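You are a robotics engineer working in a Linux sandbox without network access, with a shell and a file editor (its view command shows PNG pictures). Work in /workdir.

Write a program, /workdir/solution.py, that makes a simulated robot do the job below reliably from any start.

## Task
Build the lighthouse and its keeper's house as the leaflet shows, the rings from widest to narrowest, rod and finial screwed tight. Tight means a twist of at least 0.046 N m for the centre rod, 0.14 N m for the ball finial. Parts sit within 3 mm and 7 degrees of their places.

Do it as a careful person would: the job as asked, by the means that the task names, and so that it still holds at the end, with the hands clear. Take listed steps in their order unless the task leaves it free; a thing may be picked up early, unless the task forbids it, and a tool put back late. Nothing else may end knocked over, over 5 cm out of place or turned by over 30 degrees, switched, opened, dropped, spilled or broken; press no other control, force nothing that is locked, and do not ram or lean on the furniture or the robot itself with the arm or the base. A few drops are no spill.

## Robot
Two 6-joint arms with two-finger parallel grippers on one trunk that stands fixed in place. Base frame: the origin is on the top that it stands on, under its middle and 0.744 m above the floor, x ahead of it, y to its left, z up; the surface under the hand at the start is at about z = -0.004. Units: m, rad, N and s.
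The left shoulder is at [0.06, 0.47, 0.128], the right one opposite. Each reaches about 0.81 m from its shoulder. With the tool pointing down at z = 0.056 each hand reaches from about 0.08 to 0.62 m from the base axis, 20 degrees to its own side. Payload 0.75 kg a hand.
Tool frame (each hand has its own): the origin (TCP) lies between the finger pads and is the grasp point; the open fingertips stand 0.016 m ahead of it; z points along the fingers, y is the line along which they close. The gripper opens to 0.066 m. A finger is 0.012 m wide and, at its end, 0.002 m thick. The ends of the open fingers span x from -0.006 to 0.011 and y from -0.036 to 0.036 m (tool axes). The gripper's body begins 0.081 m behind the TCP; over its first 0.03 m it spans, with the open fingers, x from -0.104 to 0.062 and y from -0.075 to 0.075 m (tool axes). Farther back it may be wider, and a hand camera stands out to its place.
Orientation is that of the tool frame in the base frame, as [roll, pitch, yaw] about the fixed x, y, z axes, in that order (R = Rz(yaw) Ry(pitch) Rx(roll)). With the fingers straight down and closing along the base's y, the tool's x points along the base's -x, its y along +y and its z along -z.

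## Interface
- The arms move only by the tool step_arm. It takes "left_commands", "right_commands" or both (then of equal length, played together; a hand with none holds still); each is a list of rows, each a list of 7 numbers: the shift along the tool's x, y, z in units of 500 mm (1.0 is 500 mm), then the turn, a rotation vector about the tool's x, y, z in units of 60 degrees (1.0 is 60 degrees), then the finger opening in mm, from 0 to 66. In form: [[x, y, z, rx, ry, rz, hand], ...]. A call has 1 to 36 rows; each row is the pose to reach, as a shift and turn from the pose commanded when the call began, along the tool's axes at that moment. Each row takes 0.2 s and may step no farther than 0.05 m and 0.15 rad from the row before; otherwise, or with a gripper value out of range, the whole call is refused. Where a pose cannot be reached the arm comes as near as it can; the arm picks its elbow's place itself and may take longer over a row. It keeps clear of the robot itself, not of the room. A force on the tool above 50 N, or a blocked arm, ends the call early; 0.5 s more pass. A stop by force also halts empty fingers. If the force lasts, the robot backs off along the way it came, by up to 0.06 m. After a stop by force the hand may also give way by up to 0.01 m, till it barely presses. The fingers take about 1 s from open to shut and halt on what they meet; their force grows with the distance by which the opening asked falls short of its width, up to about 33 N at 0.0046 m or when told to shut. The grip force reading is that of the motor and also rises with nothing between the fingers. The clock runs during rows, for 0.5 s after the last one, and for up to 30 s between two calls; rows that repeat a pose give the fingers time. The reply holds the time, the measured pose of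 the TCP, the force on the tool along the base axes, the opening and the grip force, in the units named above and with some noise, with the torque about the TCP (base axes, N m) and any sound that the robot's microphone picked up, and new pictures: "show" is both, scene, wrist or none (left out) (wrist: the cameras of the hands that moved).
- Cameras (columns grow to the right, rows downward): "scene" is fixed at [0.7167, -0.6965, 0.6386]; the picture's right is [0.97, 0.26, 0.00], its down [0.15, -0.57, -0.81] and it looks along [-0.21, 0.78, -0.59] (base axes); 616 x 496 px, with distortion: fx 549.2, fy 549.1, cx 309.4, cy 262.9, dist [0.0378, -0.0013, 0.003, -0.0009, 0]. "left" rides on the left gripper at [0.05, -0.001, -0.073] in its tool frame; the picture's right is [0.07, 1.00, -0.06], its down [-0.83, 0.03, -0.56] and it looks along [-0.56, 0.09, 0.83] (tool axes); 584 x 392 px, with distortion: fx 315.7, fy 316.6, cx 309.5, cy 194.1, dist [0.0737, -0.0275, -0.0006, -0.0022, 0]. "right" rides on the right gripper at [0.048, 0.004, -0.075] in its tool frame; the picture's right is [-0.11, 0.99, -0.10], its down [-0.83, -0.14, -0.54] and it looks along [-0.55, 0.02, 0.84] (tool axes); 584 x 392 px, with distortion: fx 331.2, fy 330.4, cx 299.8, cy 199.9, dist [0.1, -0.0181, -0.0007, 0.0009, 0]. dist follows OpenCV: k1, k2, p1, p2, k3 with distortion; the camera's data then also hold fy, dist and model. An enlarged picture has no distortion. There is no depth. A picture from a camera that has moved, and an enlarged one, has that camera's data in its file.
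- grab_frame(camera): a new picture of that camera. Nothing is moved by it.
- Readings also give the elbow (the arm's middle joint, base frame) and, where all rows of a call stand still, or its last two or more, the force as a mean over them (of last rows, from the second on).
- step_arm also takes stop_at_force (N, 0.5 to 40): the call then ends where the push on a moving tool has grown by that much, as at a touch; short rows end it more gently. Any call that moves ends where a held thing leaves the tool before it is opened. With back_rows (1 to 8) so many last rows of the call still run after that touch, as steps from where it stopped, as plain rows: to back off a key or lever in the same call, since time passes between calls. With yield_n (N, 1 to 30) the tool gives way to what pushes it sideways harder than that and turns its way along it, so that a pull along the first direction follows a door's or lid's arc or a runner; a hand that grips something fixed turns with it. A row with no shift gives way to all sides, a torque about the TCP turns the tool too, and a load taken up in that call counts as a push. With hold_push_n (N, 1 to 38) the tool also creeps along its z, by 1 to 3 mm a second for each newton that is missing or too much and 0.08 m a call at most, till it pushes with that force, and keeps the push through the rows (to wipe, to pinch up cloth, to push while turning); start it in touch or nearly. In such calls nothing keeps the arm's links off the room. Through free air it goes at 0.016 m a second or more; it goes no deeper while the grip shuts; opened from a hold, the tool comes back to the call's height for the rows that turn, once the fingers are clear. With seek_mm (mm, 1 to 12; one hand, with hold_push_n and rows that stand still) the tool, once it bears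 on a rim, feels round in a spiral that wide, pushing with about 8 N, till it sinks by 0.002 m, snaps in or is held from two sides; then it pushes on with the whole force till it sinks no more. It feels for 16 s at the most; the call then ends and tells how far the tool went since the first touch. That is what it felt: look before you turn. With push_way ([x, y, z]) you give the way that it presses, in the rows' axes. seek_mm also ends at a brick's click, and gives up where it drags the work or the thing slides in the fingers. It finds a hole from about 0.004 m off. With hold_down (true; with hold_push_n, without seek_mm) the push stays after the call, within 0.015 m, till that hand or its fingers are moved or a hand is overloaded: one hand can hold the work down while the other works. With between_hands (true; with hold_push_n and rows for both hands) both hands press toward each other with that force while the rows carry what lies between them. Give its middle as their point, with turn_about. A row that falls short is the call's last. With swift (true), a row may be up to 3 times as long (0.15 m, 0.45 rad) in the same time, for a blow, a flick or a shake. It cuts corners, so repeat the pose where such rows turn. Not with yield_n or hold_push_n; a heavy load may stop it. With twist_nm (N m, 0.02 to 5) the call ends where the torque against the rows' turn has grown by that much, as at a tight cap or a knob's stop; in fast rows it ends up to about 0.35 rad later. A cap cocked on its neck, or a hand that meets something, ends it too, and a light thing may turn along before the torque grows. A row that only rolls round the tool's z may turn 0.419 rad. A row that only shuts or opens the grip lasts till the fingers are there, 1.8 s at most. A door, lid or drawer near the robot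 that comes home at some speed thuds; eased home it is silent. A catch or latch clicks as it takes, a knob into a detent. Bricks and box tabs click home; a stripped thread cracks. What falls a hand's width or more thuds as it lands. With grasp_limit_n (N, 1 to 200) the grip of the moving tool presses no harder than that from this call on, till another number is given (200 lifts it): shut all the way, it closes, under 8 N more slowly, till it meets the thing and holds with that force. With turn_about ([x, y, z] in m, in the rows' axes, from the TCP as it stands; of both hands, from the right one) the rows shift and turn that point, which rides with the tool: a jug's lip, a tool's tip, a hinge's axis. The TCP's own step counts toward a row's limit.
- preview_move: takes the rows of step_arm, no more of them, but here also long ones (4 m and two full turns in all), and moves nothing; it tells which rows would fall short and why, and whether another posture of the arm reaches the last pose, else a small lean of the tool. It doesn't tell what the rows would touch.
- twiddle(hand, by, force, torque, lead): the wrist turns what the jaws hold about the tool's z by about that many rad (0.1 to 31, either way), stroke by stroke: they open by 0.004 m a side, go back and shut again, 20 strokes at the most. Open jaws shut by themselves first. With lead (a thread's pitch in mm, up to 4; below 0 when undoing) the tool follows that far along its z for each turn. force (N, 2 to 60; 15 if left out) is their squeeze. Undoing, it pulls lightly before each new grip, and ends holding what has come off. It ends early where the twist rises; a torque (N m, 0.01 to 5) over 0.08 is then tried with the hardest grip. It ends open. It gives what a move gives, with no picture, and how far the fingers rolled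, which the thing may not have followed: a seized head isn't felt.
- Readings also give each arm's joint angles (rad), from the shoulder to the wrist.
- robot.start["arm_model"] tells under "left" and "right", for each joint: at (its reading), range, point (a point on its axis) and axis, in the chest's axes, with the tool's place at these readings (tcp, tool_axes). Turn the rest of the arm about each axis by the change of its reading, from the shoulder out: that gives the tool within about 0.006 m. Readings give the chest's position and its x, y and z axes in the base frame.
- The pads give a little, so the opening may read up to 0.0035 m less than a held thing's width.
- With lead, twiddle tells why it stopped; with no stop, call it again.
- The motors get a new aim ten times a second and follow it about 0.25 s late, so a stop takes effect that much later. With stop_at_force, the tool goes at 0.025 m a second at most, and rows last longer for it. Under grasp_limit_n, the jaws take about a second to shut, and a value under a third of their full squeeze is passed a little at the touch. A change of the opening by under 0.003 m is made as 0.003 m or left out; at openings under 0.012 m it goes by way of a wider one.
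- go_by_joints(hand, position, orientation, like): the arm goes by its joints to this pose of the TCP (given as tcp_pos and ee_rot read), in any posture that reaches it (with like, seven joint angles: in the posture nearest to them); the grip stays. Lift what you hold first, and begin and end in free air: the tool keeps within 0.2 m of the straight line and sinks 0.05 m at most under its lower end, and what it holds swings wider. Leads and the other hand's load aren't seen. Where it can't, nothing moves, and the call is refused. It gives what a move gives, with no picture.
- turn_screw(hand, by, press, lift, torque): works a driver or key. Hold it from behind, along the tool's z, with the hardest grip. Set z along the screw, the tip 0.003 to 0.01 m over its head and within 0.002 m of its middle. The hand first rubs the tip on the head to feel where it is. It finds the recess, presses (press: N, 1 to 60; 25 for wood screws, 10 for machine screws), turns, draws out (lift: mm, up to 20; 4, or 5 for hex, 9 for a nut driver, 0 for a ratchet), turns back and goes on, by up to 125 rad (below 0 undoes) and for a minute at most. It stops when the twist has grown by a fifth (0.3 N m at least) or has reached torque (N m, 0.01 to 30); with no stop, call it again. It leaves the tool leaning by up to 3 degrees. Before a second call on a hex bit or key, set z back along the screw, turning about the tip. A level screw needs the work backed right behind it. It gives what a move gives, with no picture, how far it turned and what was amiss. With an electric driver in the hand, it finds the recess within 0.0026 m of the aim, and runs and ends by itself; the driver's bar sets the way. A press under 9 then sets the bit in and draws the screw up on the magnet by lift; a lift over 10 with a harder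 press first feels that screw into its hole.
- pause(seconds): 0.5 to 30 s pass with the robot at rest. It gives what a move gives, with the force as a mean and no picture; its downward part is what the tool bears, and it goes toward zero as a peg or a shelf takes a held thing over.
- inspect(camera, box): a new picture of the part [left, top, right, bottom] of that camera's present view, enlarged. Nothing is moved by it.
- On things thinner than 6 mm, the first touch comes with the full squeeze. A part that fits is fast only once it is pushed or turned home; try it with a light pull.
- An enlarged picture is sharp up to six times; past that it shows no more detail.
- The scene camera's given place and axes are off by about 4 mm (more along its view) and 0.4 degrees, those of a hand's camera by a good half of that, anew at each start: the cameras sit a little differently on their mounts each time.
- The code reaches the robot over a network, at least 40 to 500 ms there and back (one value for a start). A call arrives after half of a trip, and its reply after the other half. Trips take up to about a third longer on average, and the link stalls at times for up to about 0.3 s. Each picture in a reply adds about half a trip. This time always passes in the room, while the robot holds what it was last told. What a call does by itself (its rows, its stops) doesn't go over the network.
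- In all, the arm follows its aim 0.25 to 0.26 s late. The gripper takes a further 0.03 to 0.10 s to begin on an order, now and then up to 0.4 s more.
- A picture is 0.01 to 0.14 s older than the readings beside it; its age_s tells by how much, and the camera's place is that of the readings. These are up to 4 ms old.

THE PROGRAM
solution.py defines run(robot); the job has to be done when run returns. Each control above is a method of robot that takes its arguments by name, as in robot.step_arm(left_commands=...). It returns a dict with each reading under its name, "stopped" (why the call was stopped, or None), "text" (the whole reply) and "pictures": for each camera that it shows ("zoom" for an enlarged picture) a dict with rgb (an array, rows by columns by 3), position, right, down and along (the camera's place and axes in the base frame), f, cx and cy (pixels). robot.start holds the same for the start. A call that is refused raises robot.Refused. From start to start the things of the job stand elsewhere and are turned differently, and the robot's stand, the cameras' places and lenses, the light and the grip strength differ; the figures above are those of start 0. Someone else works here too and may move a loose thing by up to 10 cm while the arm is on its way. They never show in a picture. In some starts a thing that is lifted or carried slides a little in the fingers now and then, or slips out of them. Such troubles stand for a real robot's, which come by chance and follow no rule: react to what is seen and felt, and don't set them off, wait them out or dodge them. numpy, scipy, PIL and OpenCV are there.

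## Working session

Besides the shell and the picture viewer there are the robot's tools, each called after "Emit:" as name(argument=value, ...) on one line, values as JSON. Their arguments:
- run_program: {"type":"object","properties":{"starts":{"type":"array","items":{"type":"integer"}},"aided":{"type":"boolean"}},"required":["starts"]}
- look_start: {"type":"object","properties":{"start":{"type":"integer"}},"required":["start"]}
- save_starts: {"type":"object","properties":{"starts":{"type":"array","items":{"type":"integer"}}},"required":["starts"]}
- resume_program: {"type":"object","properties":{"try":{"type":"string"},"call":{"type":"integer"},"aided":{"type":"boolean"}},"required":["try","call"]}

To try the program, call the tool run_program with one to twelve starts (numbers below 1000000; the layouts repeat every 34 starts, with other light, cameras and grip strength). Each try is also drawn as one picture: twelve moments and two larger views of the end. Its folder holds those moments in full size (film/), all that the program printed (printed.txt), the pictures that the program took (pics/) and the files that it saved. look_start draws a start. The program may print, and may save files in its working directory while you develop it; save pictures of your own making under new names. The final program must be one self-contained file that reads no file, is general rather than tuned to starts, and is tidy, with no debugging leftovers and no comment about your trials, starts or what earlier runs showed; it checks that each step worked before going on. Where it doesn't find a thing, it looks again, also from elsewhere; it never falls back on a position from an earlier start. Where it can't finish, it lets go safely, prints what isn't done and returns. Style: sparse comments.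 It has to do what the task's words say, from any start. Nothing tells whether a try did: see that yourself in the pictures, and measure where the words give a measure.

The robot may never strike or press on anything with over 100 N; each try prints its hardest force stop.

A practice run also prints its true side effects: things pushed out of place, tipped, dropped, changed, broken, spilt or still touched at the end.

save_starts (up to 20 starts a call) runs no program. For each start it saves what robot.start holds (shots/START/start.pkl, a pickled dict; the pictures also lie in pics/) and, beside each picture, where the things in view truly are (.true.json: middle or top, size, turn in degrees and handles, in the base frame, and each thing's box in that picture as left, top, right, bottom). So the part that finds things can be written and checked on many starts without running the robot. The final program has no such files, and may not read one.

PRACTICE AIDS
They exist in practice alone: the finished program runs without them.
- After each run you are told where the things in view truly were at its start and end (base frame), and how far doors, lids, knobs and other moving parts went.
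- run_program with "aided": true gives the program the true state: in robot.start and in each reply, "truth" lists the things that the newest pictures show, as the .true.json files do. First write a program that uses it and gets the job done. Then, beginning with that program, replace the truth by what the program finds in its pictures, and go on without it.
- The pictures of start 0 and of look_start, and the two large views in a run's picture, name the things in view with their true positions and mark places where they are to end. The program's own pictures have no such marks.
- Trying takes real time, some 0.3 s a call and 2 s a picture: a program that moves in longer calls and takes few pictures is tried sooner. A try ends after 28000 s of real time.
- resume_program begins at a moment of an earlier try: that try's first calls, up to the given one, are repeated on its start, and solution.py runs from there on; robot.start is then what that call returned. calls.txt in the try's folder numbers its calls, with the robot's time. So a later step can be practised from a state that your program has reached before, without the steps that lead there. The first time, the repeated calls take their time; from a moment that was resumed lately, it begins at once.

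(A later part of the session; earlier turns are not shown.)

```bash
cd /workdir && cat src/c_kit.py src/h_plan.py src/l_job.py src/z_run.py
```

```text
KIT_SCALE = 0.9625 * MM
MAT, PITCH = 6.5 * MM, 1.0 * MM
ROCK_TOP, ROD_TOP, STUD = 17.8, 220.0, 11.7
STUD_AT, SPRUCE_AT, HOUSE_AT = (58.8, -1.7), (-85.9, 27.9), (-29.7, -13.3)
ROCK_RIM = np.array([(-108.5, 48.8), (-113.1, -21.0), (-84.0, -55.8), (-5.9, -65.6), (83.5, -57.4), (120.4, -20.5),
                     (114.4, 32.4), (63.8, 60.9), (-44.7, 62.7)])
RINGS = [f'ring {k + 1}' for k in range(7)]
# In the leaflet's order: each part, what it sits on, where, and how far what goes into it stands above that place.
SEATS = {'spruce': ('rock', (*SPRUCE_AT, ROCK_TOP), 8), 'house': ('rock', (*HOUSE_AT, ROCK_TOP), 8),
         'roof': ('house', (0, 0, 32), 8), 'chimney': ('roof', (0, 0, 21), 8),
         'rod': ('rock', (*STUD_AT, ROCK_TOP), STUD),
         **{name: ('rod', (0, 0, z), ROD_TOP + STUD - z) for name, z in
            zip(RINGS + ['gallery', 'lens', 'glazing', 'cap', 'finial'], [*range(0, 169, 24), 178, 173.2, 203, 220])}}
SQUARE, PEGGED, SCREWED = ('house', 'roof'), ('spruce', 'house', 'roof', 'chimney'), ('rod', 'finial')
SMALL = ('chimney', 'finial')
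SIDES = {'house': [EX, -EX, EY, -EY, EZ], 'roof': [EX, -EX, (0, 16, 17)], 'spruce': [(1, 0, 0.28)]}


def rock_margin(P):
    """How far inside the rock's rim each point lies, in the rock's axes."""
    inward = unit(np.roll(ROCK_RIM, -1, 0) - ROCK_RIM)[:, ::-1] * (-1, 1)
    return ((P[:, None, :2] - ROCK_RIM) * inward).sum(2).min(1)


def rock_shape():
    shape = Shape().faceted([(*p, z) for p in ROCK_RIM for z in (0.8, 16.2)]
                            + [(*p, 17.5) for p in ROCK_RIM - 1.2 * unit(ROCK_RIM)], smooth=True)
    for at in (SPRUCE_AT, np.add(HOUSE_AT, (14, 0)), np.add(HOUSE_AT, (-14, 0))):
        shape.peg(at, 17.5)
    return shape.peg(STUD_AT, 17.5, 11.5)


def house_shape():
    shape = Shape().faceted(box((-26, 26), (-21, 21), (0.3, 31.7)))
    for side in (1, -1):
        shape.patch([(side * 26, y, z) for y, z in oblong(-5, 5, 11.8, 22.8)], side * EX)
        for opening in (oblong(-20, -12, 11.8, 22.8), oblong(-5.1, 5.1, 0.4, 21), oblong(12, 20, 11.8, 22.8)):
            shape.patch([(x, side * 21, z) for x, z in opening], side * EY)
        shape.peg((side * 14, 0), 31.7)
    return shape


def leaflet_shape():
    """An A3 card that leans back on a foot, in true mm; it faces along x."""
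    up = np.array([-np.sin(31 * DEG), 0, np.cos(31 * DEG)])
    face = [y * EY + h * up for y, h in oblong(-209, 209, 0, 300)]
    return Shape().patch(face, cross(EY, up)).block(face + [p - 4 * EX for p in face])


def glazing_shape():
    shape = Shape().turned([(17.6, 0), (17.6, 30)]).circle(17.6, 2.7, 0).circle(17.6, 0, 0)
    shape.clear = True
    return shape


def oblong(left, right, low, high):
    return [(left, low), (right, low), (right, high), (left, high)]


@lru_cache(None)
def shape_of(name):
    if name in RINGS:
        less = 1.6 * RINGS.index(name)
        return Shape().turned([(29 - less, 0.3), (27.43 - less, 23.65)]).bore(6.46, 23.65)
    return {
        'rock': rock_shape,
        'house': house_shape,
        'glazing': glazing_shape,
        'leaflet': leaflet_shape,
        'mat': lambda: Shape().patch([(x, y, 6.7) for x, y in oblong(-149, 149, -418, 418)], EZ)
        .block(box((-149, 149), (-418, 418), (0, 6.7))),
        'rests': lambda: Shape().block(box((41, 55), (-16, 16), (0, 15))).block(box((191, 205), (-16, 16), (0, 15))),
        'spruce': lambda: Shape().turned([(15.45, 0), (15.9, 10.4), (10.35, 23.8)], smooth=True)
        .turned([(12.9, 23.8), (6.1, 39.75)]).turned([(8.9, 39.75), (0.6, 60)]),
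        'roof': lambda: Shape().faceted(box((-28, 28), (-25, 25), (0, 4.9)) + box((-28, 28), (-8, 8), (21,)))
        .peg((0, 0), 21),
        'chimney': lambda: Shape().turned([(7.37, 0), (7.37, 16.9)]).turned([(8.4, 16.9), (8.4, 21)])
        .circle(4.9, 21, 1),
        'rod': lambda: Shape().turned([(5.9, 0), (5.9, ROD_TOP - 1.7), (4.2, ROD_TOP)], smooth=True)
        .peg((0, 0), ROD_TOP, 11.3),
        'gallery': lambda: Shape().turned([(28, 0), (28, 5.2)]).turned([(12.9, 5.2), (12.9, 9.7)]).bore(6.46, 9.7)
        .wire(26.6, 17.3, 0.6).wire(26.6, 11.75, 0.6),
        'lens': lambda: Shape().turned([(9.85, 0), (11.36, 2.5), (11.36, 18.7), (9.85, 21)], smooth=True).bore(6.4, 21),
        'cap': lambda: Shape().turned([(22, 0), (22, 7.9), (10.5, 18)]).bore(6.5, 18),
        'finial': lambda: Shape().turned([(10.1, 0), (11.4, 4.4), (11.4, 13.3), (9.5, 17.8), (5.5, 20.8), (1, 22)],
                                         smooth=True).circle(10.1, 0, -1).circle(3, 0, -1),
    }[name]()


@lru_cache(None)
def finger_shape(opening):
    """Both fingers in tool axes, in mm."""
    shape, w = Shape(), opening / 2
    for side in (1, -1):
        shape.faceted(box((6.3, -3.5), (side * w, side * (w + 1.9)), (16,))
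                      + box((18.2, -26), (side * (w + 6.3), side * (w + 28.6)), (-45,)))
        shape.block(box((12, -19), (side * (w + 7), side * (w + 27)), (-68,))
                    + box((24, -25), (side * (w + 6), side * (w + 27)), (-42,))
                    + box((13, -15), (side * (w + 4), side * (w + 17)), (-18,)))
    shape.lines = [line for line in shape.lines if max(line[0][2], line[1][2]) > 0]
    return shape


PALM = (Shape().block(box((-20, 14), (-76, 76), (-66, -90)) + box((-34, 28), (-20, 20), (-90, -98)))
        .block(box((-36, 28), (-24, 24), (-90, -150)) + box((-22, 22), (-28, 28), (-220,)))
        .block([(x, y, z) for x, z in ((-103, -83), (-114, -113), (-68, -135), (-30, -128), (-30, -110))
                for y in (-24, 24)])
        .block(box((25, 62), (-11, 11), (-66, -92))))
FOREARM = Shape().block(box((-28, 28), (-32, 32), (-25, 315)))
UPPER_ARM = Shape().block(box((-50, 35), (-45, 45), (60, 325)))
TRUNK = Shape().block(box((-80, 80), (-80, 80), (-128, 30)))


# The fingertips' heights over a part's foot, the best first; how far ahead of the TCP its axis lies; its width (mm).
HOLDS = {'spruce': ((3.5, 7), 7, 31.8), 'house': ((9, 16), 2, 42), 'roof': ((3.5, 8), 6, 56),
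         'chimney': ((4, 8), 8, 16.8), 'rod': ((125, 100, 150, 175, 80), 8, 11.8), 'gallery': ((2,), 9, 56),
         'lens': ((7, 12), 7, 22.7), 'glazing': ((15, 20), 6, 35.2), 'cap': ((2.2, 4), 10, 44),
         'finial': ((3, 7), 9, 22.8), **{name: ((6, 12), 6, 57 - 3.2 * k) for k, name in enumerate(RINGS)}}
LEANS = np.array([30, 42, 18, 52, 58, 5, -15, -30, -42, 62, 66, 72, -58, -70, 82, -82, 94, -94, 104]) * DEG
SWING_STEP = 7.5 * DEG


class Hold:
    """How the tool sits on a part, but for the turns that leave the part the same."""

    def __init__(self, name, T, width, cost=0.0):
        self.T, self.width, self.cost = T, width, cost
        self.turns = np.arange(0, 360, 180 if name in SQUARE else 6 if name == 'rod' else 12) * DEG

    def grasp(self, turn):
        return pose(R=rz(turn)) @ self.T


def pinch(heading, lean, floor, depth):
    """The tool's pose on an upright part."""
    R = hand_axes(heading, lean)
    tip = min(R[2] @ (x, 0, 16 - depth) for x in (-4.9, 4.9))
    return pose(((floor - tip) * EZ - R @ (1.4, 0, depth)) * MM, R)


def holds_for(thing, lying):
    """All holds in which the part clears the palm, the best first."""
    (floors, depth, width), name, holds = HOLDS[thing.name], thing.name, []
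    sides = {'house': [(0, 42, 0), (90, 52, 0)], 'roof': [(90, 56, 0), (0, 50, 2.5)]}.get(name, [(0, width, 0)])
    depth = max(depth, 18.5 - width / 2) if lying else depth
    for (heading, width, extra), (k, floor), (m, lean) in itertools.product(sides, enumerate(floors), enumerate(LEANS)):
        T = pinch(heading * DEG, lean, 1.6 if extra else floor, min(depth + 4, 11) if lean > 1.05 and k else depth)
        if PALM.distance(apply(inv(T), thing.shape.skin * thing.scale.value) / MM).min() > 3 and not (extra and k):
            holds.append(Hold(name, T, width * thing.scale.value / MM, extra + 0.5 * k + 0.12 * m))
    return sorted(holds, key=lambda hold: hold.cost)


def backed_off(T, by=0.025):
    return shifted(T, by * (EZ - T[:3, 2]))


class Berth:
    """A pose at which a part is taken or left, and the ways for the arms to get there.

    The part comes down from a height of run; if it slides, it can be let go above its place."""

    def __init__(self, cell, thing, T, run=0.0, slides=False, spares=(16, 9)):
        self.thing, self.T, self.run, self.slides, self.spares = thing, T, run, slides, spares
        self.obstacles = {arm: cell.obstacles(arm, [thing], arms=False) for arm in cell.arms}
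        foot = thing.at(T).point(thing.shape.corners)
        self.lying = abs(T[2, 2]) < 0.7 and (foot[:, 2] - cell.level(foot)).min() < 5 * MM
        self.known = {}

    def paths(self, arm, tool):
        """For each posture that serves: its strain, and the postures from the berth up."""
        if norm(apply(tool, (0, 0, -0.2)) - arm.chain.shoulder) > 0.615 or tool[2, 2] > 0.3:
            return
        poses = [shifted(tool, h * EZ) for h in np.linspace(0, self.run, int(np.ceil(self.run / 0.024)) + 1)]
        for q in arm.postures(backed_off(poses[-1])):
            path = [q if arm.room(q) > 0 else None]
            for T in poses[::-1]:
                path.append(None if path[-1] is None else arm.near(T, path[-1]))
            if path[-1] is not None:
                yield max(arm.strain(q) for q in path), path[::-1]

    def best(self, arm, hold):
        """The cheapest stance with this hold, or None."""
        key = (arm, hold.T.round(4).tobytes())
            options = [(*option, grasp) for grasp in map(hold.grasp, hold.turns)
                       for option in self.paths(arm, self.T @ grasp)]
            best = None
            for strain, path, grasp in sorted(options, key=lambda option: option[0]):
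                for k, spare in enumerate(self.spares):
                    if strain + k + 0.35 < (best.cost if best else 12):
                        stance = self.stance(arm, grasp, path, hold.width, spare, strain + k)
                        if stance and (best is None or stance.cost < best.cost):
                            best = stance
            self.known[key] = best

    def stance(self, arm, grasp, path, width, spare, cost):
        opening, rooms = min(width + spare, 66), []
        for q in path[::-1] if self.slides else path:
            room = self.obstacles[arm].room(arm, q, opening, fingers=0.005)
            if room < 0.006 and self.slides and len(rooms) >= 5:
                break
            if room < 0.001:
                return None
            rooms.append(room)
        drop = self.run * (len(path) - len(rooms)) / max(len(path) - 2, 1)
        cost += 0.012 / np.mean(rooms) + 800 * max(0.006 - min(rooms), 0) + 8 * drop + 70 * max(drop - 0.055, 0)
        return SimpleNamespace(arm=arm, site=self.T, grasp=grasp, path=path, width=width, opening=opening, drop=drop,
                               room=min(rooms), cost=cost)


def transfer(cell, source, target, barred=(), bound=np.inf):
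    """The cheapest way to bring a part from one berth to another in one hold: its cost, and the stance to take it."""
    best = (bound, None)
    first, second = sorted((target, source), key=lambda berth: -len(berth.known))
    for hold, arm in itertools.product(holds_for(source.thing, source.lying), cell.arms):
        cost = hold.cost + 1.5 * sum(arm is other and norm(hold.T[2] - T[2]) < 0.1 for other, T in barred)
        if cost + 1 < best[0] and first.best(arm, hold) and cost + first.best(arm, hold).cost + 0.5 < best[0]:
            if second.best(arm, hold):
                cost += first.best(arm, hold).cost + second.best(arm, hold).cost
                best = min(best, (cost, source.best(arm, hold)), key=lambda option: option[0])
    return best


def free_berths(cell, thing):
    """Free spots on the mat and the rock at which a part can be stood, those that both arms reach first."""
    mat, rock, spots, taken = cell.things['mat'], cell.things['rock'], [], []
    others = cell.obstacles(cell.arms[0], [thing], arms=False).points
    inset = min(thing.shape.corners[:, 0].max() + 2, 18)
    places = [mat.place(x, y, 6.7) for x in np.linspace(-1, 1, 27) * (149 - inset) for y in range(-360, 361, 10)]
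    places = [T for T in places if not cell.on_rock(T[None, :3, 3])[0]]
    places += [rock.place(x, y, ROCK_TOP) for x, y in itertools.product(range(-110, 111, 5), range(-60, 61, 5))
               if rock_margin(np.array([[x, y, 0]]))[0] > inset]
    for T in places:
        near = others[(abs(others - T[:3, 3] - 0.052 * EZ) < (0.07, 0.07, 0.05)).all(1)]
        for yaw in np.arange(0, 180, 22.5) * DEG if thing.name in SQUARE else [0]:
            stood = thing.at(T @ pose(R=rz(yaw)))
            free = thing.shape.distance(stood.local(near) * (1, 1, 0) + 3 * EZ).min(initial=30) * MM
            if free > 0.006:
                spots.append((max(norm(T[:3, 3] - arm.chain.shoulder) for arm in cell.arms) - 2 * free, stood.T))
    for _, T in sorted(spots, key=lambda spot: spot[0]):
        if all(norm((T - other)[:3, 3]) > 0.02 or norm(T - other) > 0.1 for other in taken):
            taken.append(T)
            yield Berth(cell, thing, T, 0.01, spares=(12,))


def route(cell, source, target, barred=()):
    """The stance in which to take a part, and where to bring it: to the target, or first to a spot between."""
    cost, stance = transfer(cell, source, target, barred)
    best, found = (cost, stance, target), 0
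    if cost > 6.5 and source.thing.name != 'rod':
        for berth in free_berths(cell, source.thing):
            second, onward = transfer(cell, berth, target, bound=best[0] - 3)
            if onward:
                cost, stance = transfer(cell, source, berth, barred, best[0] - second - 2)
                best = (cost + second + 2, stance, berth) if stance else best
            found += best[1] is not None
            if found > (12 if best[0] < 10 else 100):
                break
    if best[1] is None:
        raise Setback(f'no hand can bring the {source.thing.name} to its place')
    return best[1:]


def swings(cell, arm, thing, floor, depth, opening):
    """The stretches along which a hand can swing clockwise round an upright part."""
    obstacles, stretches = cell.obstacles(arm, [thing], arms=False), []
    for lean in np.arange(0, 85, 10) * DEG:
        runs, longest = [], []
        for heading in np.arange(4 * np.pi, 0, -SWING_STEP):
            grasp = pinch(heading, lean, floor, depth)
            stops = [SimpleNamespace(grasp=grasp, q=q, lean=lean, parts=arm.parts(q, opening))
                     for q in arm.postures(thing.T @ grasp) if arm.room(q) > 0.15 and abs(q[4]) > 0.35
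                     and obstacles.room(arm, q, opening, fingers=0.014) > 0.014]
            runs = [next((run for run in runs if norm(stop.q - run[-1].q) < 0.8), []) + [stop] for stop in stops]
            longest = max([longest] + runs, key=len)
        stretches.append(longest)
    return stretches


def braces(cell, arm, things, points):
    """The best stances in which a hand presses on the rock with its fingertips and leaves some points in sight."""
    rock, stances = cell.things['rock'], []
    spots = np.array(box(range(-95, 111, 20), range(-45, 46, 18), [ROCK_TOP]))
    for spot in spots[rock_margin(spots) > 12]:
        berth = Berth(cell, rock, rock.place(*spot), spares=(14,))
        for stance in (berth.best(arm, Hold('rock', pinch(0, lean * DEG, 0, 16), 0)) for lean in (20, 38, 52)):
            if stance and stance.room > 0.012:
                q = stance.path[0]
                blocks = np.any([part.hides(cell.scene.T[:3, 3], points, 5) for part in arm.parts(q, 14)], 0).mean()
                stance.cost += 3 * blocks - cell.sight(arm.camera, points, things, q, 14)
                stance.cost -= 8 * min(norm((apply(arm.true_pose(q), -0.12 * EZ) - points.mean(0))[:2]), 0.2)
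                stances.append(stance)
    return sorted(stances, key=lambda stance: stance.cost)[:24:2]


def widest_swing(cell, thing, floor, depth, opening, points):
    """The arm that turns a part, the stops of its stroke, and how the other hand holds the rock, if it can."""
    options = []
    for arm in cell.arms:
        stretches, other = swings(cell, arm, thing, floor, depth, opening), arm.other
        options += [(-4.0, arm, stops, None) for stops in stretches]
        for brace in braces(cell, other, [thing, thing.root], points):
            near = Obstacles(other.parts(brace.path[0], brace.opening), lambda P: -1.0, 0.05)
            for stops in stretches:
                runs = itertools.groupby(stops, lambda stop: min(map(near.gap_to, stop.parts)) > 0.045)
                options += [(-brace.cost, arm, list(run), brace) for clear, run in runs if clear]
    options = [(worth + 3 * np.log(len(stops) - 2.5) - 0.3 * stops[0].lean, arm, stops, brace)
               for worth, arm, stops, brace in options if len(stops) > 4]
    if not options:
        raise Setback(f'no room to turn the {thing.name}')
    return max(options, key=lambda option: option[0])[1:]


class Builder(Fitter):
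    """Does the leaflet's steps in order, and tries again where one goes wrong."""

    def __init__(self, robot):
        super().__init__(robot)
        self.todo, self.lost, self.barred = list(SEATS), ['rock', *SEATS], []
        self.raw = list(self.arms)

    def build(self):
        for arm in self.raw:
            arm.jump(arm.q - [0, 0.35, 0, 0, 0, 0])
        for arm in self.raw:
            arm.jump(self.parked(arm))
        failures = 0
        while self.todo and failures < 12:
            try:
                if failures:
                    self.recover()
                self.step(self.todo[0])
                self.todo.pop(0)
                failures, self.barred = 0, []
            except (Setback, self.robot.Refused) as setback:
                self.note(setback)
                failures += 1

    def note(self, setback):
        print(f'Setback: {setback}')
        self.lost += [name for name in getattr(setback, 'names', []) if name not in self.lost]

    def locate(self, name):
        """Find a part and the rock if they are lost; another part of its colour may have been taken for it."""
        for doubtful in (False, True):
            if {name, 'rock'} & {*self.lost}:
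                rivals = [thing.name for thing in self.loose() if doubtful and TINTS[thing.name] == TINTS[name]]
                self.lost = self.search(list(dict.fromkeys(self.lost + rivals)))
        if {name, 'rock'} & {*self.lost}:
            raise Lost(*self.lost)
        return self.things[name]

    def step(self, name):
        thing = self.locate(name)
        while self.raw:
            self.calibrate(self.raw.pop())
        if thing.parent in self.arms:
            self.fit(thing.parent)
        if thing.parent is self.table and name != 'rod' and (name in SMALL or self.barred or thing.T[2, 2] < 0.7):
            self.examine(thing)
        while thing.parent is self.table:
            target = self.berth(thing)
            stance, berth = route(self, Berth(self, thing, thing.T), target, self.barred)
            self.barred.append((stance.arm, stance.grasp))
            self.take(thing, stance)
            self.lift(stance.arm)
            if berth is target:
                self.fit(stance.arm)
            else:
                self.set_down(stance.arm, berth)
                self.barred.pop()
        if not self.sits(thing, self.run_of(name) - 1.5 * MM if name in SCREWED else 2.2 * MM):
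            if self.engaged(thing):
                self.reseat(thing)
            else:
                self.belief.hang(thing, self.table, spread(2, 2))
            raise Setback('it was not home')
        if name in SCREWED:
            self.screw(thing)
        self.belief.hang(thing, thing.parent, spread((0.7, 0.7, 0.4) if name == 'glazing' else 0.3, 0.2),
                         self.seat(name) @ pose(self.offset(thing) * (1, 1, 0) * (name == 'glazing')))

    def recover(self):
        """Empty the hands and back them out; a part stays in the hand if only the rock is lost."""
        for arm in self.arms:
            thing = arm.held
            if thing is not None and self.engaged(thing, -0.01 if arm.empty else 3 * MM):
                self.lost = [name for name in self.lost if name != thing.name]
                self.release(arm)
            elif thing is not None and arm.empty:
                self.note(Lost(thing.name))
                self.let_go(arm, None, self.table, arm.stance.site, spread(5, 5))
            elif thing is not None and 'rock' not in self.lost:
                self.withdraw(arm)
                self.put_back(arm)
            elif thing is None and arm.opening == 0:
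                arm.grip(min(arm.width + 14, 66))
            self.withdraw(arm)

    def stand_clear(self):
        """Put down whatever is held, and take both hands away."""
        for attempt in range(4):
            try:
                if attempt or self.todo:
                    self.lost = []
                    self.recover()
                for arm in self.arms[::(-1) ** attempt]:
                    self.park(arm)
                return
            except (Setback, self.robot.Refused) as setback:
                self.note(setback)

    def undone(self):
        """The parts that were not fitted, or that the scene camera no longer finds in their places."""
        built = [self.things[name] for name in SEATS if name not in self.todo]
        if not built:
            return self.todo
        points = np.vstack([thing.point(thing.shape.corners) for thing in built])
        view = self.snap(self.scene, self.scene.box_around(points, 10))
        return self.study_all(self.scene, view, built) + self.todo


def run(robot):
    builder = Builder(robot)
    try:
        builder.build()
    finally:
        builder.stand_clear()
    undone = builder.undone()
    print('Not done: ' + ', '.join(undone) if undone else 'The lighthouse and the house are built.')
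```

```bash
cd /workdir && cat src/j_hand.py src/g_cell.py
```

```text
SQUEEZE = {'spruce': 25, 'house': 30, 'roof': 30, 'chimney': 25, 'rod': 200, 'glazing': 12}


class Lost(Setback):
    """Things are not where they were thought to be."""

    def __init__(self, *names):
        super().__init__('lost sight of the ' + ' and the '.join(names))
        self.names = list(names)


class Handler(Finder):
    """Picks parts up and puts them down by sight."""

    def calibrate(self, arm):
        """Learn the arm's faults by looking at its own fingers and, from several sides, at the rock."""
        rock, seen = self.things['rock'], 0
        sides = ((0.3, 0, 5), (0.26, 45, 10), (0.22, -45, 10), (0.2, 20, 35), (0.17, -15, 20), (0.36, 25, 15),
                 (0.36, -25, 15), (0.27, 0, 30))
        self.park(arm.other)
        for q in self.vantages(arm, rock.T[:3, 3], sides):
            if seen < 3 and self.visit(arm, [q]):
                if seen == 1:
                    arm.grip(40.0)
                view = self.overview(arm.camera)
                seen += bool(self.study(arm.camera, view, rock))
                self.study(arm.camera, view, self.fingers(arm))
                self.study_all(arm.camera, view, [thing for thing in self.things.values() if thing is not rock])
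        self.look(self.scene, [self.fingers(arm)], apply(arm.T, np.array(box((-15, 15), (-45, 45), (-25, 16))) * MM))

    def fingers(self, arm):
        return Thing(f'{arm.side} fingers', finger_shape(round(arm.width, 1)), pose(), Scale(MM), arm)

    def witness(self, arm, things, points):
        """Bring an idle hand to where its camera sees the points across the scene camera's line of sight."""
        middle, options = points.mean(0), []
        for q in self.vantages(arm, middle, box((0.3, 0.24, 0.38), (0, -25, 25, -50, 50), (25, 10, 40))):
            T = arm.true_pose(q) @ arm.camera.value
            across = np.sin(angle(T[:3, 3] - middle, self.scene.T[:3, 3] - middle))
            blocks = np.any([part.hides(self.scene.T[:3, 3], points, 10) for part in arm.parts(q, 66)], 0).mean()
            worth = 2 * self.sight(arm.camera, points, things, q) + min(across, 0.8) - blocks
            options.append((worth - 0.05 * arm.strain(q) - 0.004 * len(options), q))
        self.visit(arm, [q for _, q in sorted(options, key=lambda option: -option[0])])

    def views_of(self, thing, middle):
        """Close pictures of a part from the scene camera and from three other sides."""
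        points = middle + np.array(box(*[(-1, 1)] * 3)) * (np.ptp(thing.shape.corners, axis=0).max() / 2 + 8) * MM
        for arm in self.arms:
            self.park(arm)
        spots = [(arm, q, (arm.true_pose(q) @ arm.camera.value)[:3, 3] - middle) for arm in self.arms
                 for q in self.vantages(arm, middle, box((0.17, 0.25, 0.33), range(-60, 61, 20), (0, 15, 30, 42)))
                 if self.sight(arm.camera, (points + middle) / 2, [thing], q) > 0.8]
        views = [self.snap(self.scene, self.scene.box_around(points, 4))]
        while spots and len(views) < 4:
            spots.sort(key=lambda spot: min(angle(spot[2], view.T[:3, 3] - middle) for view in views)
                       - 2.5 * norm(spot[2]))
            arm, q, _ = spots.pop()
            self.park(arm.other)
            if self.visit(arm, [q]):
                views.append(self.snap(arm.camera, arm.camera.box_around(points, 4)))
        return views

    def examine(self, thing):
        """Tell on which face a loose part lies."""
        middle = thing.point((thing.shape.corners.min(0) + thing.shape.corners.max(0)) / 2)
        guesses = [SimpleNamespace(model=model, sigma=sigma + spread((0, 0, 2), 2), worth=-self.suspicion(model, upset))
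                   for upset in (False, True) for way in ways_to_lie(thing.name, upset)
                   for model, sigma in self.laid(thing.name, way, middle[:2])]
        views = self.views_of(thing, middle)
        for view in views:
            for guess in guesses:
                S = np.diag(np.r_[guess.sigma, 0.01] ** 2)
                guess.worth += track(view, guess.model, S, list(self.things.values())).merit
            guesses = sorted(guesses, key=lambda guess: -guess.worth)[:max(len(guesses) // 2, 16)]
        best = guesses[0]
        if best.model.T[2, 2] < 0.7 or thing.T[2, 2] < 0.9:
            self.put(thing.name, best.model.T, best.sigma)
        if best.worth < 0.5 * len(views) or not self.regard([thing], thing.point(thing.shape.corners)):
            self.mistaken.append((thing.name, thing.T))
            raise Lost(thing.name)

    def take(self, thing, stance):
        arm = stance.arm
        self.park(arm.other)
        arm.opening = stance.opening
        self.travel(arm, stance.path[-1])
        self.belief.loosen(thing, spread((2, 2, 0), (0, 0, 2)))
        for by in (0.01, 0, 0, 0):
            if not self.look(arm.camera, [thing]):
                self.mistaken += [(thing.name, thing.T)] if by else []
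                raise Lost(thing.name)
            self.handled.add(thing.name)
            goal = backed_off(thing.T @ stance.grasp, by)
            q = arm.near(goal)
            least = min(stance.room, 0.006) - 0.004
            if q is None or self.obstacles(arm, [thing]).room(arm, q, stance.opening, fingers=0.005) < least:
                raise Setback(f'no room to take the {thing.name}')
            if norm(gap(arm.T, goal)[:3]) < 1.3 * MM:
                break
            arm.glide(goal, 0.006)
        if thing.name == 'rod' and norm((thing.T - self.things['rests'].T)[:2, 3]) < 0.02:
            self.put_rests()
        arm.grip(0.0, SQUEEZE.get(thing.name, 18))
        if not -4.5 < arm.width - stance.width < 2:
            raise Lost(thing.name)
        held = inv(arm.T) @ thing.T
        pinched = apply(held, apply(stance.grasp, (1.4 * MM, 0, 6 * MM)) * EZ)
        self.belief.hang(thing, arm, spread((1, 0.5, 1), (2, 3, 2)), arm.T @ shifted(held, -pinched[1] * EY))
        arm.held, arm.stance = thing, stance

    def lift(self, arm):
        lifted = shifted(arm.T, 0.03 * EZ)
        arm.glide(lifted if arm.line(lifted) else backed_off(arm.T, 0.02), 0.008)
        self.check_hold(arm)

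    def check_hold(self, arm):
        self.belief.loosen(arm.held, spread((1, 0, 1), (0.5, 2, 0.5)))
        if arm.empty or not (self.look(arm.camera, [arm.held]) or self.look(self.scene, [arm.held])):
            raise Lost(arm.held.name)

    def carry(self, arm, berth):
        """Bring the held part over a berth, as it now sits in the hand; gives the stance."""
        for _ in range(3):
            sits = arm.held.value
            stance = berth.best(arm, Hold(arm.held.name, inv(sits), arm.width + 1))
            if stance is None:
                raise Setback(f'the {arm.held.name} sits badly in the hand')
            self.travel(arm, stance.path[-1])
            self.check_hold(arm)
            if angle(sits[:3, 2], arm.held.value[:3, 2]) < 4 * DEG and norm((sits - arm.held.value)[:3, 3]) < 6 * MM:
                break
        return stance

    def tool_for(self, arm, target):
        """The nearest tool pose at which the held part is at the target."""
        held = arm.held.T
        if arm.held.name in SQUARE:
            R = min((target[:3, :3] @ rz(a) for a in (0, np.pi)), key=lambda R: norm(R - held[:3, :3]))
        else:
            R = swing(held[:3, 2], target[:3, 2]) @ held[:3, :3]
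        return pose(target[:3, 3], R) @ inv(arm.held.value)

    def let_go(self, arm, stance, base, T, sigma):
        thing, arm.held = arm.held, None
        self.belief.hang(thing, base, sigma, T)
        arm.grip((stance or arm.stance).opening)
        if stance:
            arm.glide(arm.true_pose(stance.path[-1]))

    def set_down(self, arm, berth):
        thing, stance = arm.held, self.carry(arm, berth)
        arm.glide(self.tool_for(arm, shifted(berth.T, 0.008 * EZ)))
        self.regard([thing], thing.point(thing.shape.corners))
        for depth in (0.002, 0.006, 0.01):
            goal = self.tool_for(arm, shifted(berth.T, -depth * EZ))
            arm.glide(goal, 0.003, learn=0)
            if (arm.T - goal)[2, 3] > 2 * MM:
                break
        self.let_go(arm, stance, self.table, thing.T, spread((2, 2, 1), 2))
        if not self.regard([thing], thing.point(thing.shape.corners)):
            raise Lost(thing.name)

    def put_back(self, arm):
        """Leave the held part where it was taken, by sight if that can be done."""
        stance = arm.stance
        try:
            self.set_down(arm, Berth(self, arm.held, stance.site, 0.01, spares=(12,)))
        except Setback:
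            if arm.held is None or arm.empty:
                raise
            self.travel(arm, stance.path[-1])
            arm.glide(shifted(arm.true_pose(stance.path[0]), 3 * MM * EZ), 0.004, learn=0)
            self.let_go(arm, stance, self.table, stance.site, spread((5, 5, 1), (2, 2, 6)))


IN_HAND = spread((3, 0.3, 3), (1, 7, 1))


class Blocked(Setback):
    """No clear way leads to a posture."""


class Cell:
    """The robot and what stands before it: looking, and moving clear of things."""

    def __init__(self, robot):
        self.robot, self.belief = robot, Belief()
        self.arms = [Arm(robot, side, self.belief) for side in ('left', 'right')]
        self.arms[0].other, self.arms[1].other = self.arms[::-1]
        picture = robot.start['pictures']['scene']
        self.scene = self.belief.doubt(Camera('scene', picture, camera_pose(picture)), spread(7, 0.55))
        self.scale = self.belief.doubt(Scale(KIT_SCALE), [0.035])
        self.table = self.belief.doubt(Frame(pose(-MAT * EZ)), spread((0.01, 0.01, 6), (0.1, 0.1, 0.001)))
        self.things = {}
        self.random = np.random.default_rng(0)

    def model(self, name, T):
        return Thing(name, shape_of(name), T, Scale(MM) if name == 'leaflet' else self.scale)

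    def put(self, name, T, sigma, parent=None):
        if name not in self.things:
            self.things[name] = self.model(name, T)
        self.belief.hang(self.things[name], parent or self.table, sigma, T)
        return self.things[name]

    def off_mat(self, P):
        """How far outside the mat's outline each point lies."""
        mat = self.things['mat']
        return (abs(mat.local(P)[:, :2]) - mat.shape.corners[:, :2].max(0)).max(1) * mat.scale.value

    def screens(self, camera):
        """Whatever may hide a thing from this camera."""
        parts = [part for arm in self.arms for part in arm.parts()[:1 if arm.camera is camera else 4]]
        return parts + list(self.things.values())

    def snap(self, camera, box):
        return View(self.robot.inspect(camera=camera.name, box=box)['pictures']['zoom'], camera.T)

    def overview(self, camera):
        return self.snap(camera, [0, 0, *camera.size.tolist()])

    def panorama(self, camera, points, tiles):
        """Enlarged pictures of all the tiles that hold some of the points, joined into one view."""
        uv = camera.pixels(points)
        size = camera.size * min(1, 1.08 / tiles)
        corners = itertools.product(*(np.linspace(0, camera.size[k] - size[k], tiles) for k in (0, 1)))
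        views = [self.snap(camera, [int(round(v)) for v in (*low, *(low + size))]) for low in map(np.array, corners)
                 if ((uv >= low) & (uv <= low + size)).all(1).any()]
        return joined(views)

    def look(self, camera, things, points=None, settled=()):
        """Take a picture of the things and learn from it; gives the fit of each thing that was found."""
        points = np.vstack([thing.point(thing.shape.corners) for thing in things]) if points is None else points
        doubt = max(np.sqrt(np.trace(self.belief.between(thing, camera)[:3, :3])) for thing in things)
        away = np.linalg.norm(points - camera.T[:3, 3], axis=1).min()
        view = self.snap(camera, camera.box_around(points, (2 * doubt + 4 * MM) / away * camera.f))
        screens, roots, found = self.screens(camera), {thing.root for thing in things}, {}
        marks = [thing for thing in self.things.values() if thing.name in SQUARE and thing.root in roots]
        shown = {thing: len(view.outline(thing, view.in_front(thing, screens, 0))[0]) for thing in things + marks}
        for thing in sorted(shown, key=shown.get, reverse=True):
            if thing in things or shown[thing] > 40 and not any(other.shape.lines for other in found):
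                fit = self.study(camera, view, thing, thing.root not in [other.root for other in (*found, *settled)])
                if fit:
                    found[thing] = fit
        return found

    def study(self, camera, view, thing, unsure=True):
        """Fit a thing where it is expected or, if that fits badly, as if it had been nudged."""
        view.T, screens = camera.T, self.screens(camera)
        fit = track(view, thing, self.belief.between(thing, camera), screens)
        loose = thing.root
        if unsure and fit.merit < 0.75 and fit.count >= 12 and loose.span is not None:
            sure = self.belief.cov.copy()
            self.belief.loosen(loose, spread((7, 7, 0), (0, 0, 5)) if loose.parent is self.table else IN_HAND)
            second = track(view, thing, self.belief.between(thing, camera), screens)
            if second.merit > max(fit.merit + 0.15, 0.62) and second.count >= 20:
                fit = second
            else:
                self.belief.cov = sure
        if fit.share > 0.5 and fit.surprise < 30 and fit.count >= 12:
            self.belief.learn(thing, camera, fit.thing, fit.info)
            return fit

    def sight(self, camera, points, things, q=None, opening=66):
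        """The share of the points that nothing but the things hides from a camera, now or in another posture."""
        T, screens = camera.T, self.screens(camera)
        if q is not None:
            fingers = camera.parent.parts(q, opening)[0]
            T, screens = fingers.T @ camera.value, [fingers if one.name == fingers.name else one for one in screens]
        free = camera.sees(points, T)
        for screen in screens:
            if screen not in things and screen.name != 'mat' and free.any():
                free &= ~screen.hides(T[:3, 3], points + unit(T[:3, 3] - points) * 4 * MM, 0)
        return free.mean()

    def regard(self, things, points):
        """Look at some things with each camera that has the points in sight; gives the things found."""
        cameras, fits = [self.scene] + [arm.camera for arm in self.arms], []
        for camera in sorted(cameras, key=lambda camera: -norm(camera.T[:3, 3] - points[0])):
            if self.sight(camera, points, things) > 0.3:
                settled = [thing for thing, fit in fits if thing.shape.lines and fit.merit > 0.8 and fit.count > 80]
                fits += self.look(camera, things, points, settled).items()
        return {thing for thing, _ in fits}

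    def level(self, P):
        """The height of the mat or the table under each point."""
        return self.table.T[2, 3] + MAT * (self.off_mat(P) < 3 * MM if 'mat' in self.things else 1)

    def obstacles(self, arm, without=(), arms=True):
        things = [thing for thing in self.things.values()
                  if thing is not arm.held and thing not in without and thing.name != 'mat']
        parts = arm.other.parts(opening=66) if arms else []
        return Obstacles(things + parts + [arm.other.trunk], self.level, wary=parts)

    def clear_way(self, arm, goal):
        """Postures by way of which the arm gets to another one, clear of all things."""
        obstacles = self.obstacles(arm)

        def room(q):
            return obstacles.room(arm, q, max(arm.width, arm.opening), arm.held)

        start, ends = arm.q, (min(room(arm.q), 0.03), min(room(goal), 0.03))

        def clear(a, b, margin=0.028):
            return all(room(q) > min(margin, ends[0] - 0.002 + 1.4 * margin * norm(q - start),
                                     ends[1] - 0.002 + 1.4 * margin * norm(q - goal))
                       for q in self.random.permutation(arm.between(a, b)))

        def raised(q, by):
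            return q - np.array([0, by, 0, 0, -0.6 * by * np.sign(q[4]), 0])

        for by, at in [(0, [])] + list(itertools.product((0.12, 0.25, 0.45), ([start], [goal], [start, goal]))):
            way = [start] + [raised(q, by) for q in at] + [goal]
            if all(arm.room(q) > -0.03 for q in way[1:-1]) and all(map(clear, way, way[1:])):
                return way
        trees = [[start]], [[goal]]
        for attempt in range(900):
            side, margin = attempt % 2, np.interp(attempt, (150, 700), (0.028, 0.016))
            way = trees[side][self.random.integers(len(trees[side]))]
            q = raised(way[-1], self.random.uniform(0, 0.3)) + self.random.normal(0, self.random.uniform(0, 0.25), 6)
            ahead = (abs(arm.true_pose(q)[:3, 3] - (0.42, 0, 0.25)) < (0.3, 0.62, 0.3)).all()
            if ahead and arm.room(q) > -0.03 and clear(way[-1], q, margin):
                trees[side].append(way + [q])
                rest = trees[1 - side][-1]
                if clear(q, rest[-1], margin):
                    way = (way + [q] + rest[::-1])[::1 - 2 * side]
                    for k in range(len(way) - 2, 0, -1):
                        if clear(way[k - 1], way[k + 1], margin):
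                            del way[k]
                    return way
        raise Blocked(f'no clear way for the {arm.side} arm')

    def travel(self, arm, goal):
        way = self.clear_way(arm, goal)
        path = np.vstack([arm.q, *map(arm.between, way, way[1:])])
        n = int(len(path) * 0.75) + 3
        at = (1 - np.cos(np.arange(1, n + 1) / n * np.pi)) / 2 * (len(path) - 1)
        arm.follow([*np.column_stack([np.interp(at, np.arange(len(path)), joint) for joint in path.T]), goal])
        if arm.adrift or norm(gap(arm.reading, arm.chain.fk(goal)) / spread(8, 3)) > 1:
            arm.jump(goal + arm.band(goal).mean(0))

    def withdraw(self, arm):
        """Back a hand out of whatever it is close to."""
        obstacles = self.obstacles(arm)
        paths = [arm.line(shifted(arm.T, up * EZ - back * arm.T[:3, 2]), 0.006)
                 for up, back in ((0.03, 0.03), (0.04, 0), (0.01, 0.04), (0, 0.04), (0.015, 0))]
        paths = list(filter(None, paths)) or [[arm.q - (0, by, -by, 0, 0, 0) for by in np.linspace(0.02, 0.16, 8)]]
        arm.follow(max(paths, key=lambda path: np.mean([obstacles.room(arm, q, arm.width, arm.held) for q in path])))

    def parked(self, arm):
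        return arm.postures(pose((0.28, np.sign(arm.chain.shoulder[1]) * 0.52, 0.32), hand_axes(0, 0.3)))[0]

    def park(self, arm):
        if norm(arm.q - self.parked(arm)) > 0.2:
            self.travel(arm, self.parked(arm))


class Obstacles:
    """Points on all that an arm must keep clear of, and the level under it."""

    def __init__(self, things, level, within=0.035, wary=()):
        self.points = np.vstack([thing.point(thing.shape.skin) for thing in things])
        self.margins = np.concatenate([np.full(len(thing.shape.skin), 0.012 * (thing in wary)) for thing in things])
        self.level, self.within = level, within

    def gap_to(self, thing, sunk=0.0):
        corners = thing.point(thing.shape.corners)
        near = ((self.points > corners.min(0) - self.within) & (self.points < corners.max(0) + self.within)).all(1)
        height = (corners[:, 2] - self.level(corners)).min() + sunk
        return (thing.distance(self.points[near]) - self.margins[near]).min(initial=min(self.within, height))

    def room(self, arm, q, opening, load=None, fingers=0.0):
        """The least clearance in a posture; so much more is granted to the fingers."""
        parts = arm.parts(q, opening)
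        gaps = [self.gap_to(part, more) + more for part, more in zip(parts, (fingers, 0, -0.004, -0.004))]
        if load:
            gaps.append(self.gap_to(load.at(parts[0].T @ load.value)))
        if norm(parts[0].T[:3, 3] - arm.chain.shoulder) < 0.36:
            palm = parts[1].point(PALM.corners)
            gaps += [arm.trunk.distance(palm).min() - 0.036, parts[3].distance(palm).min() - 0.06]
        return min(gaps)
```

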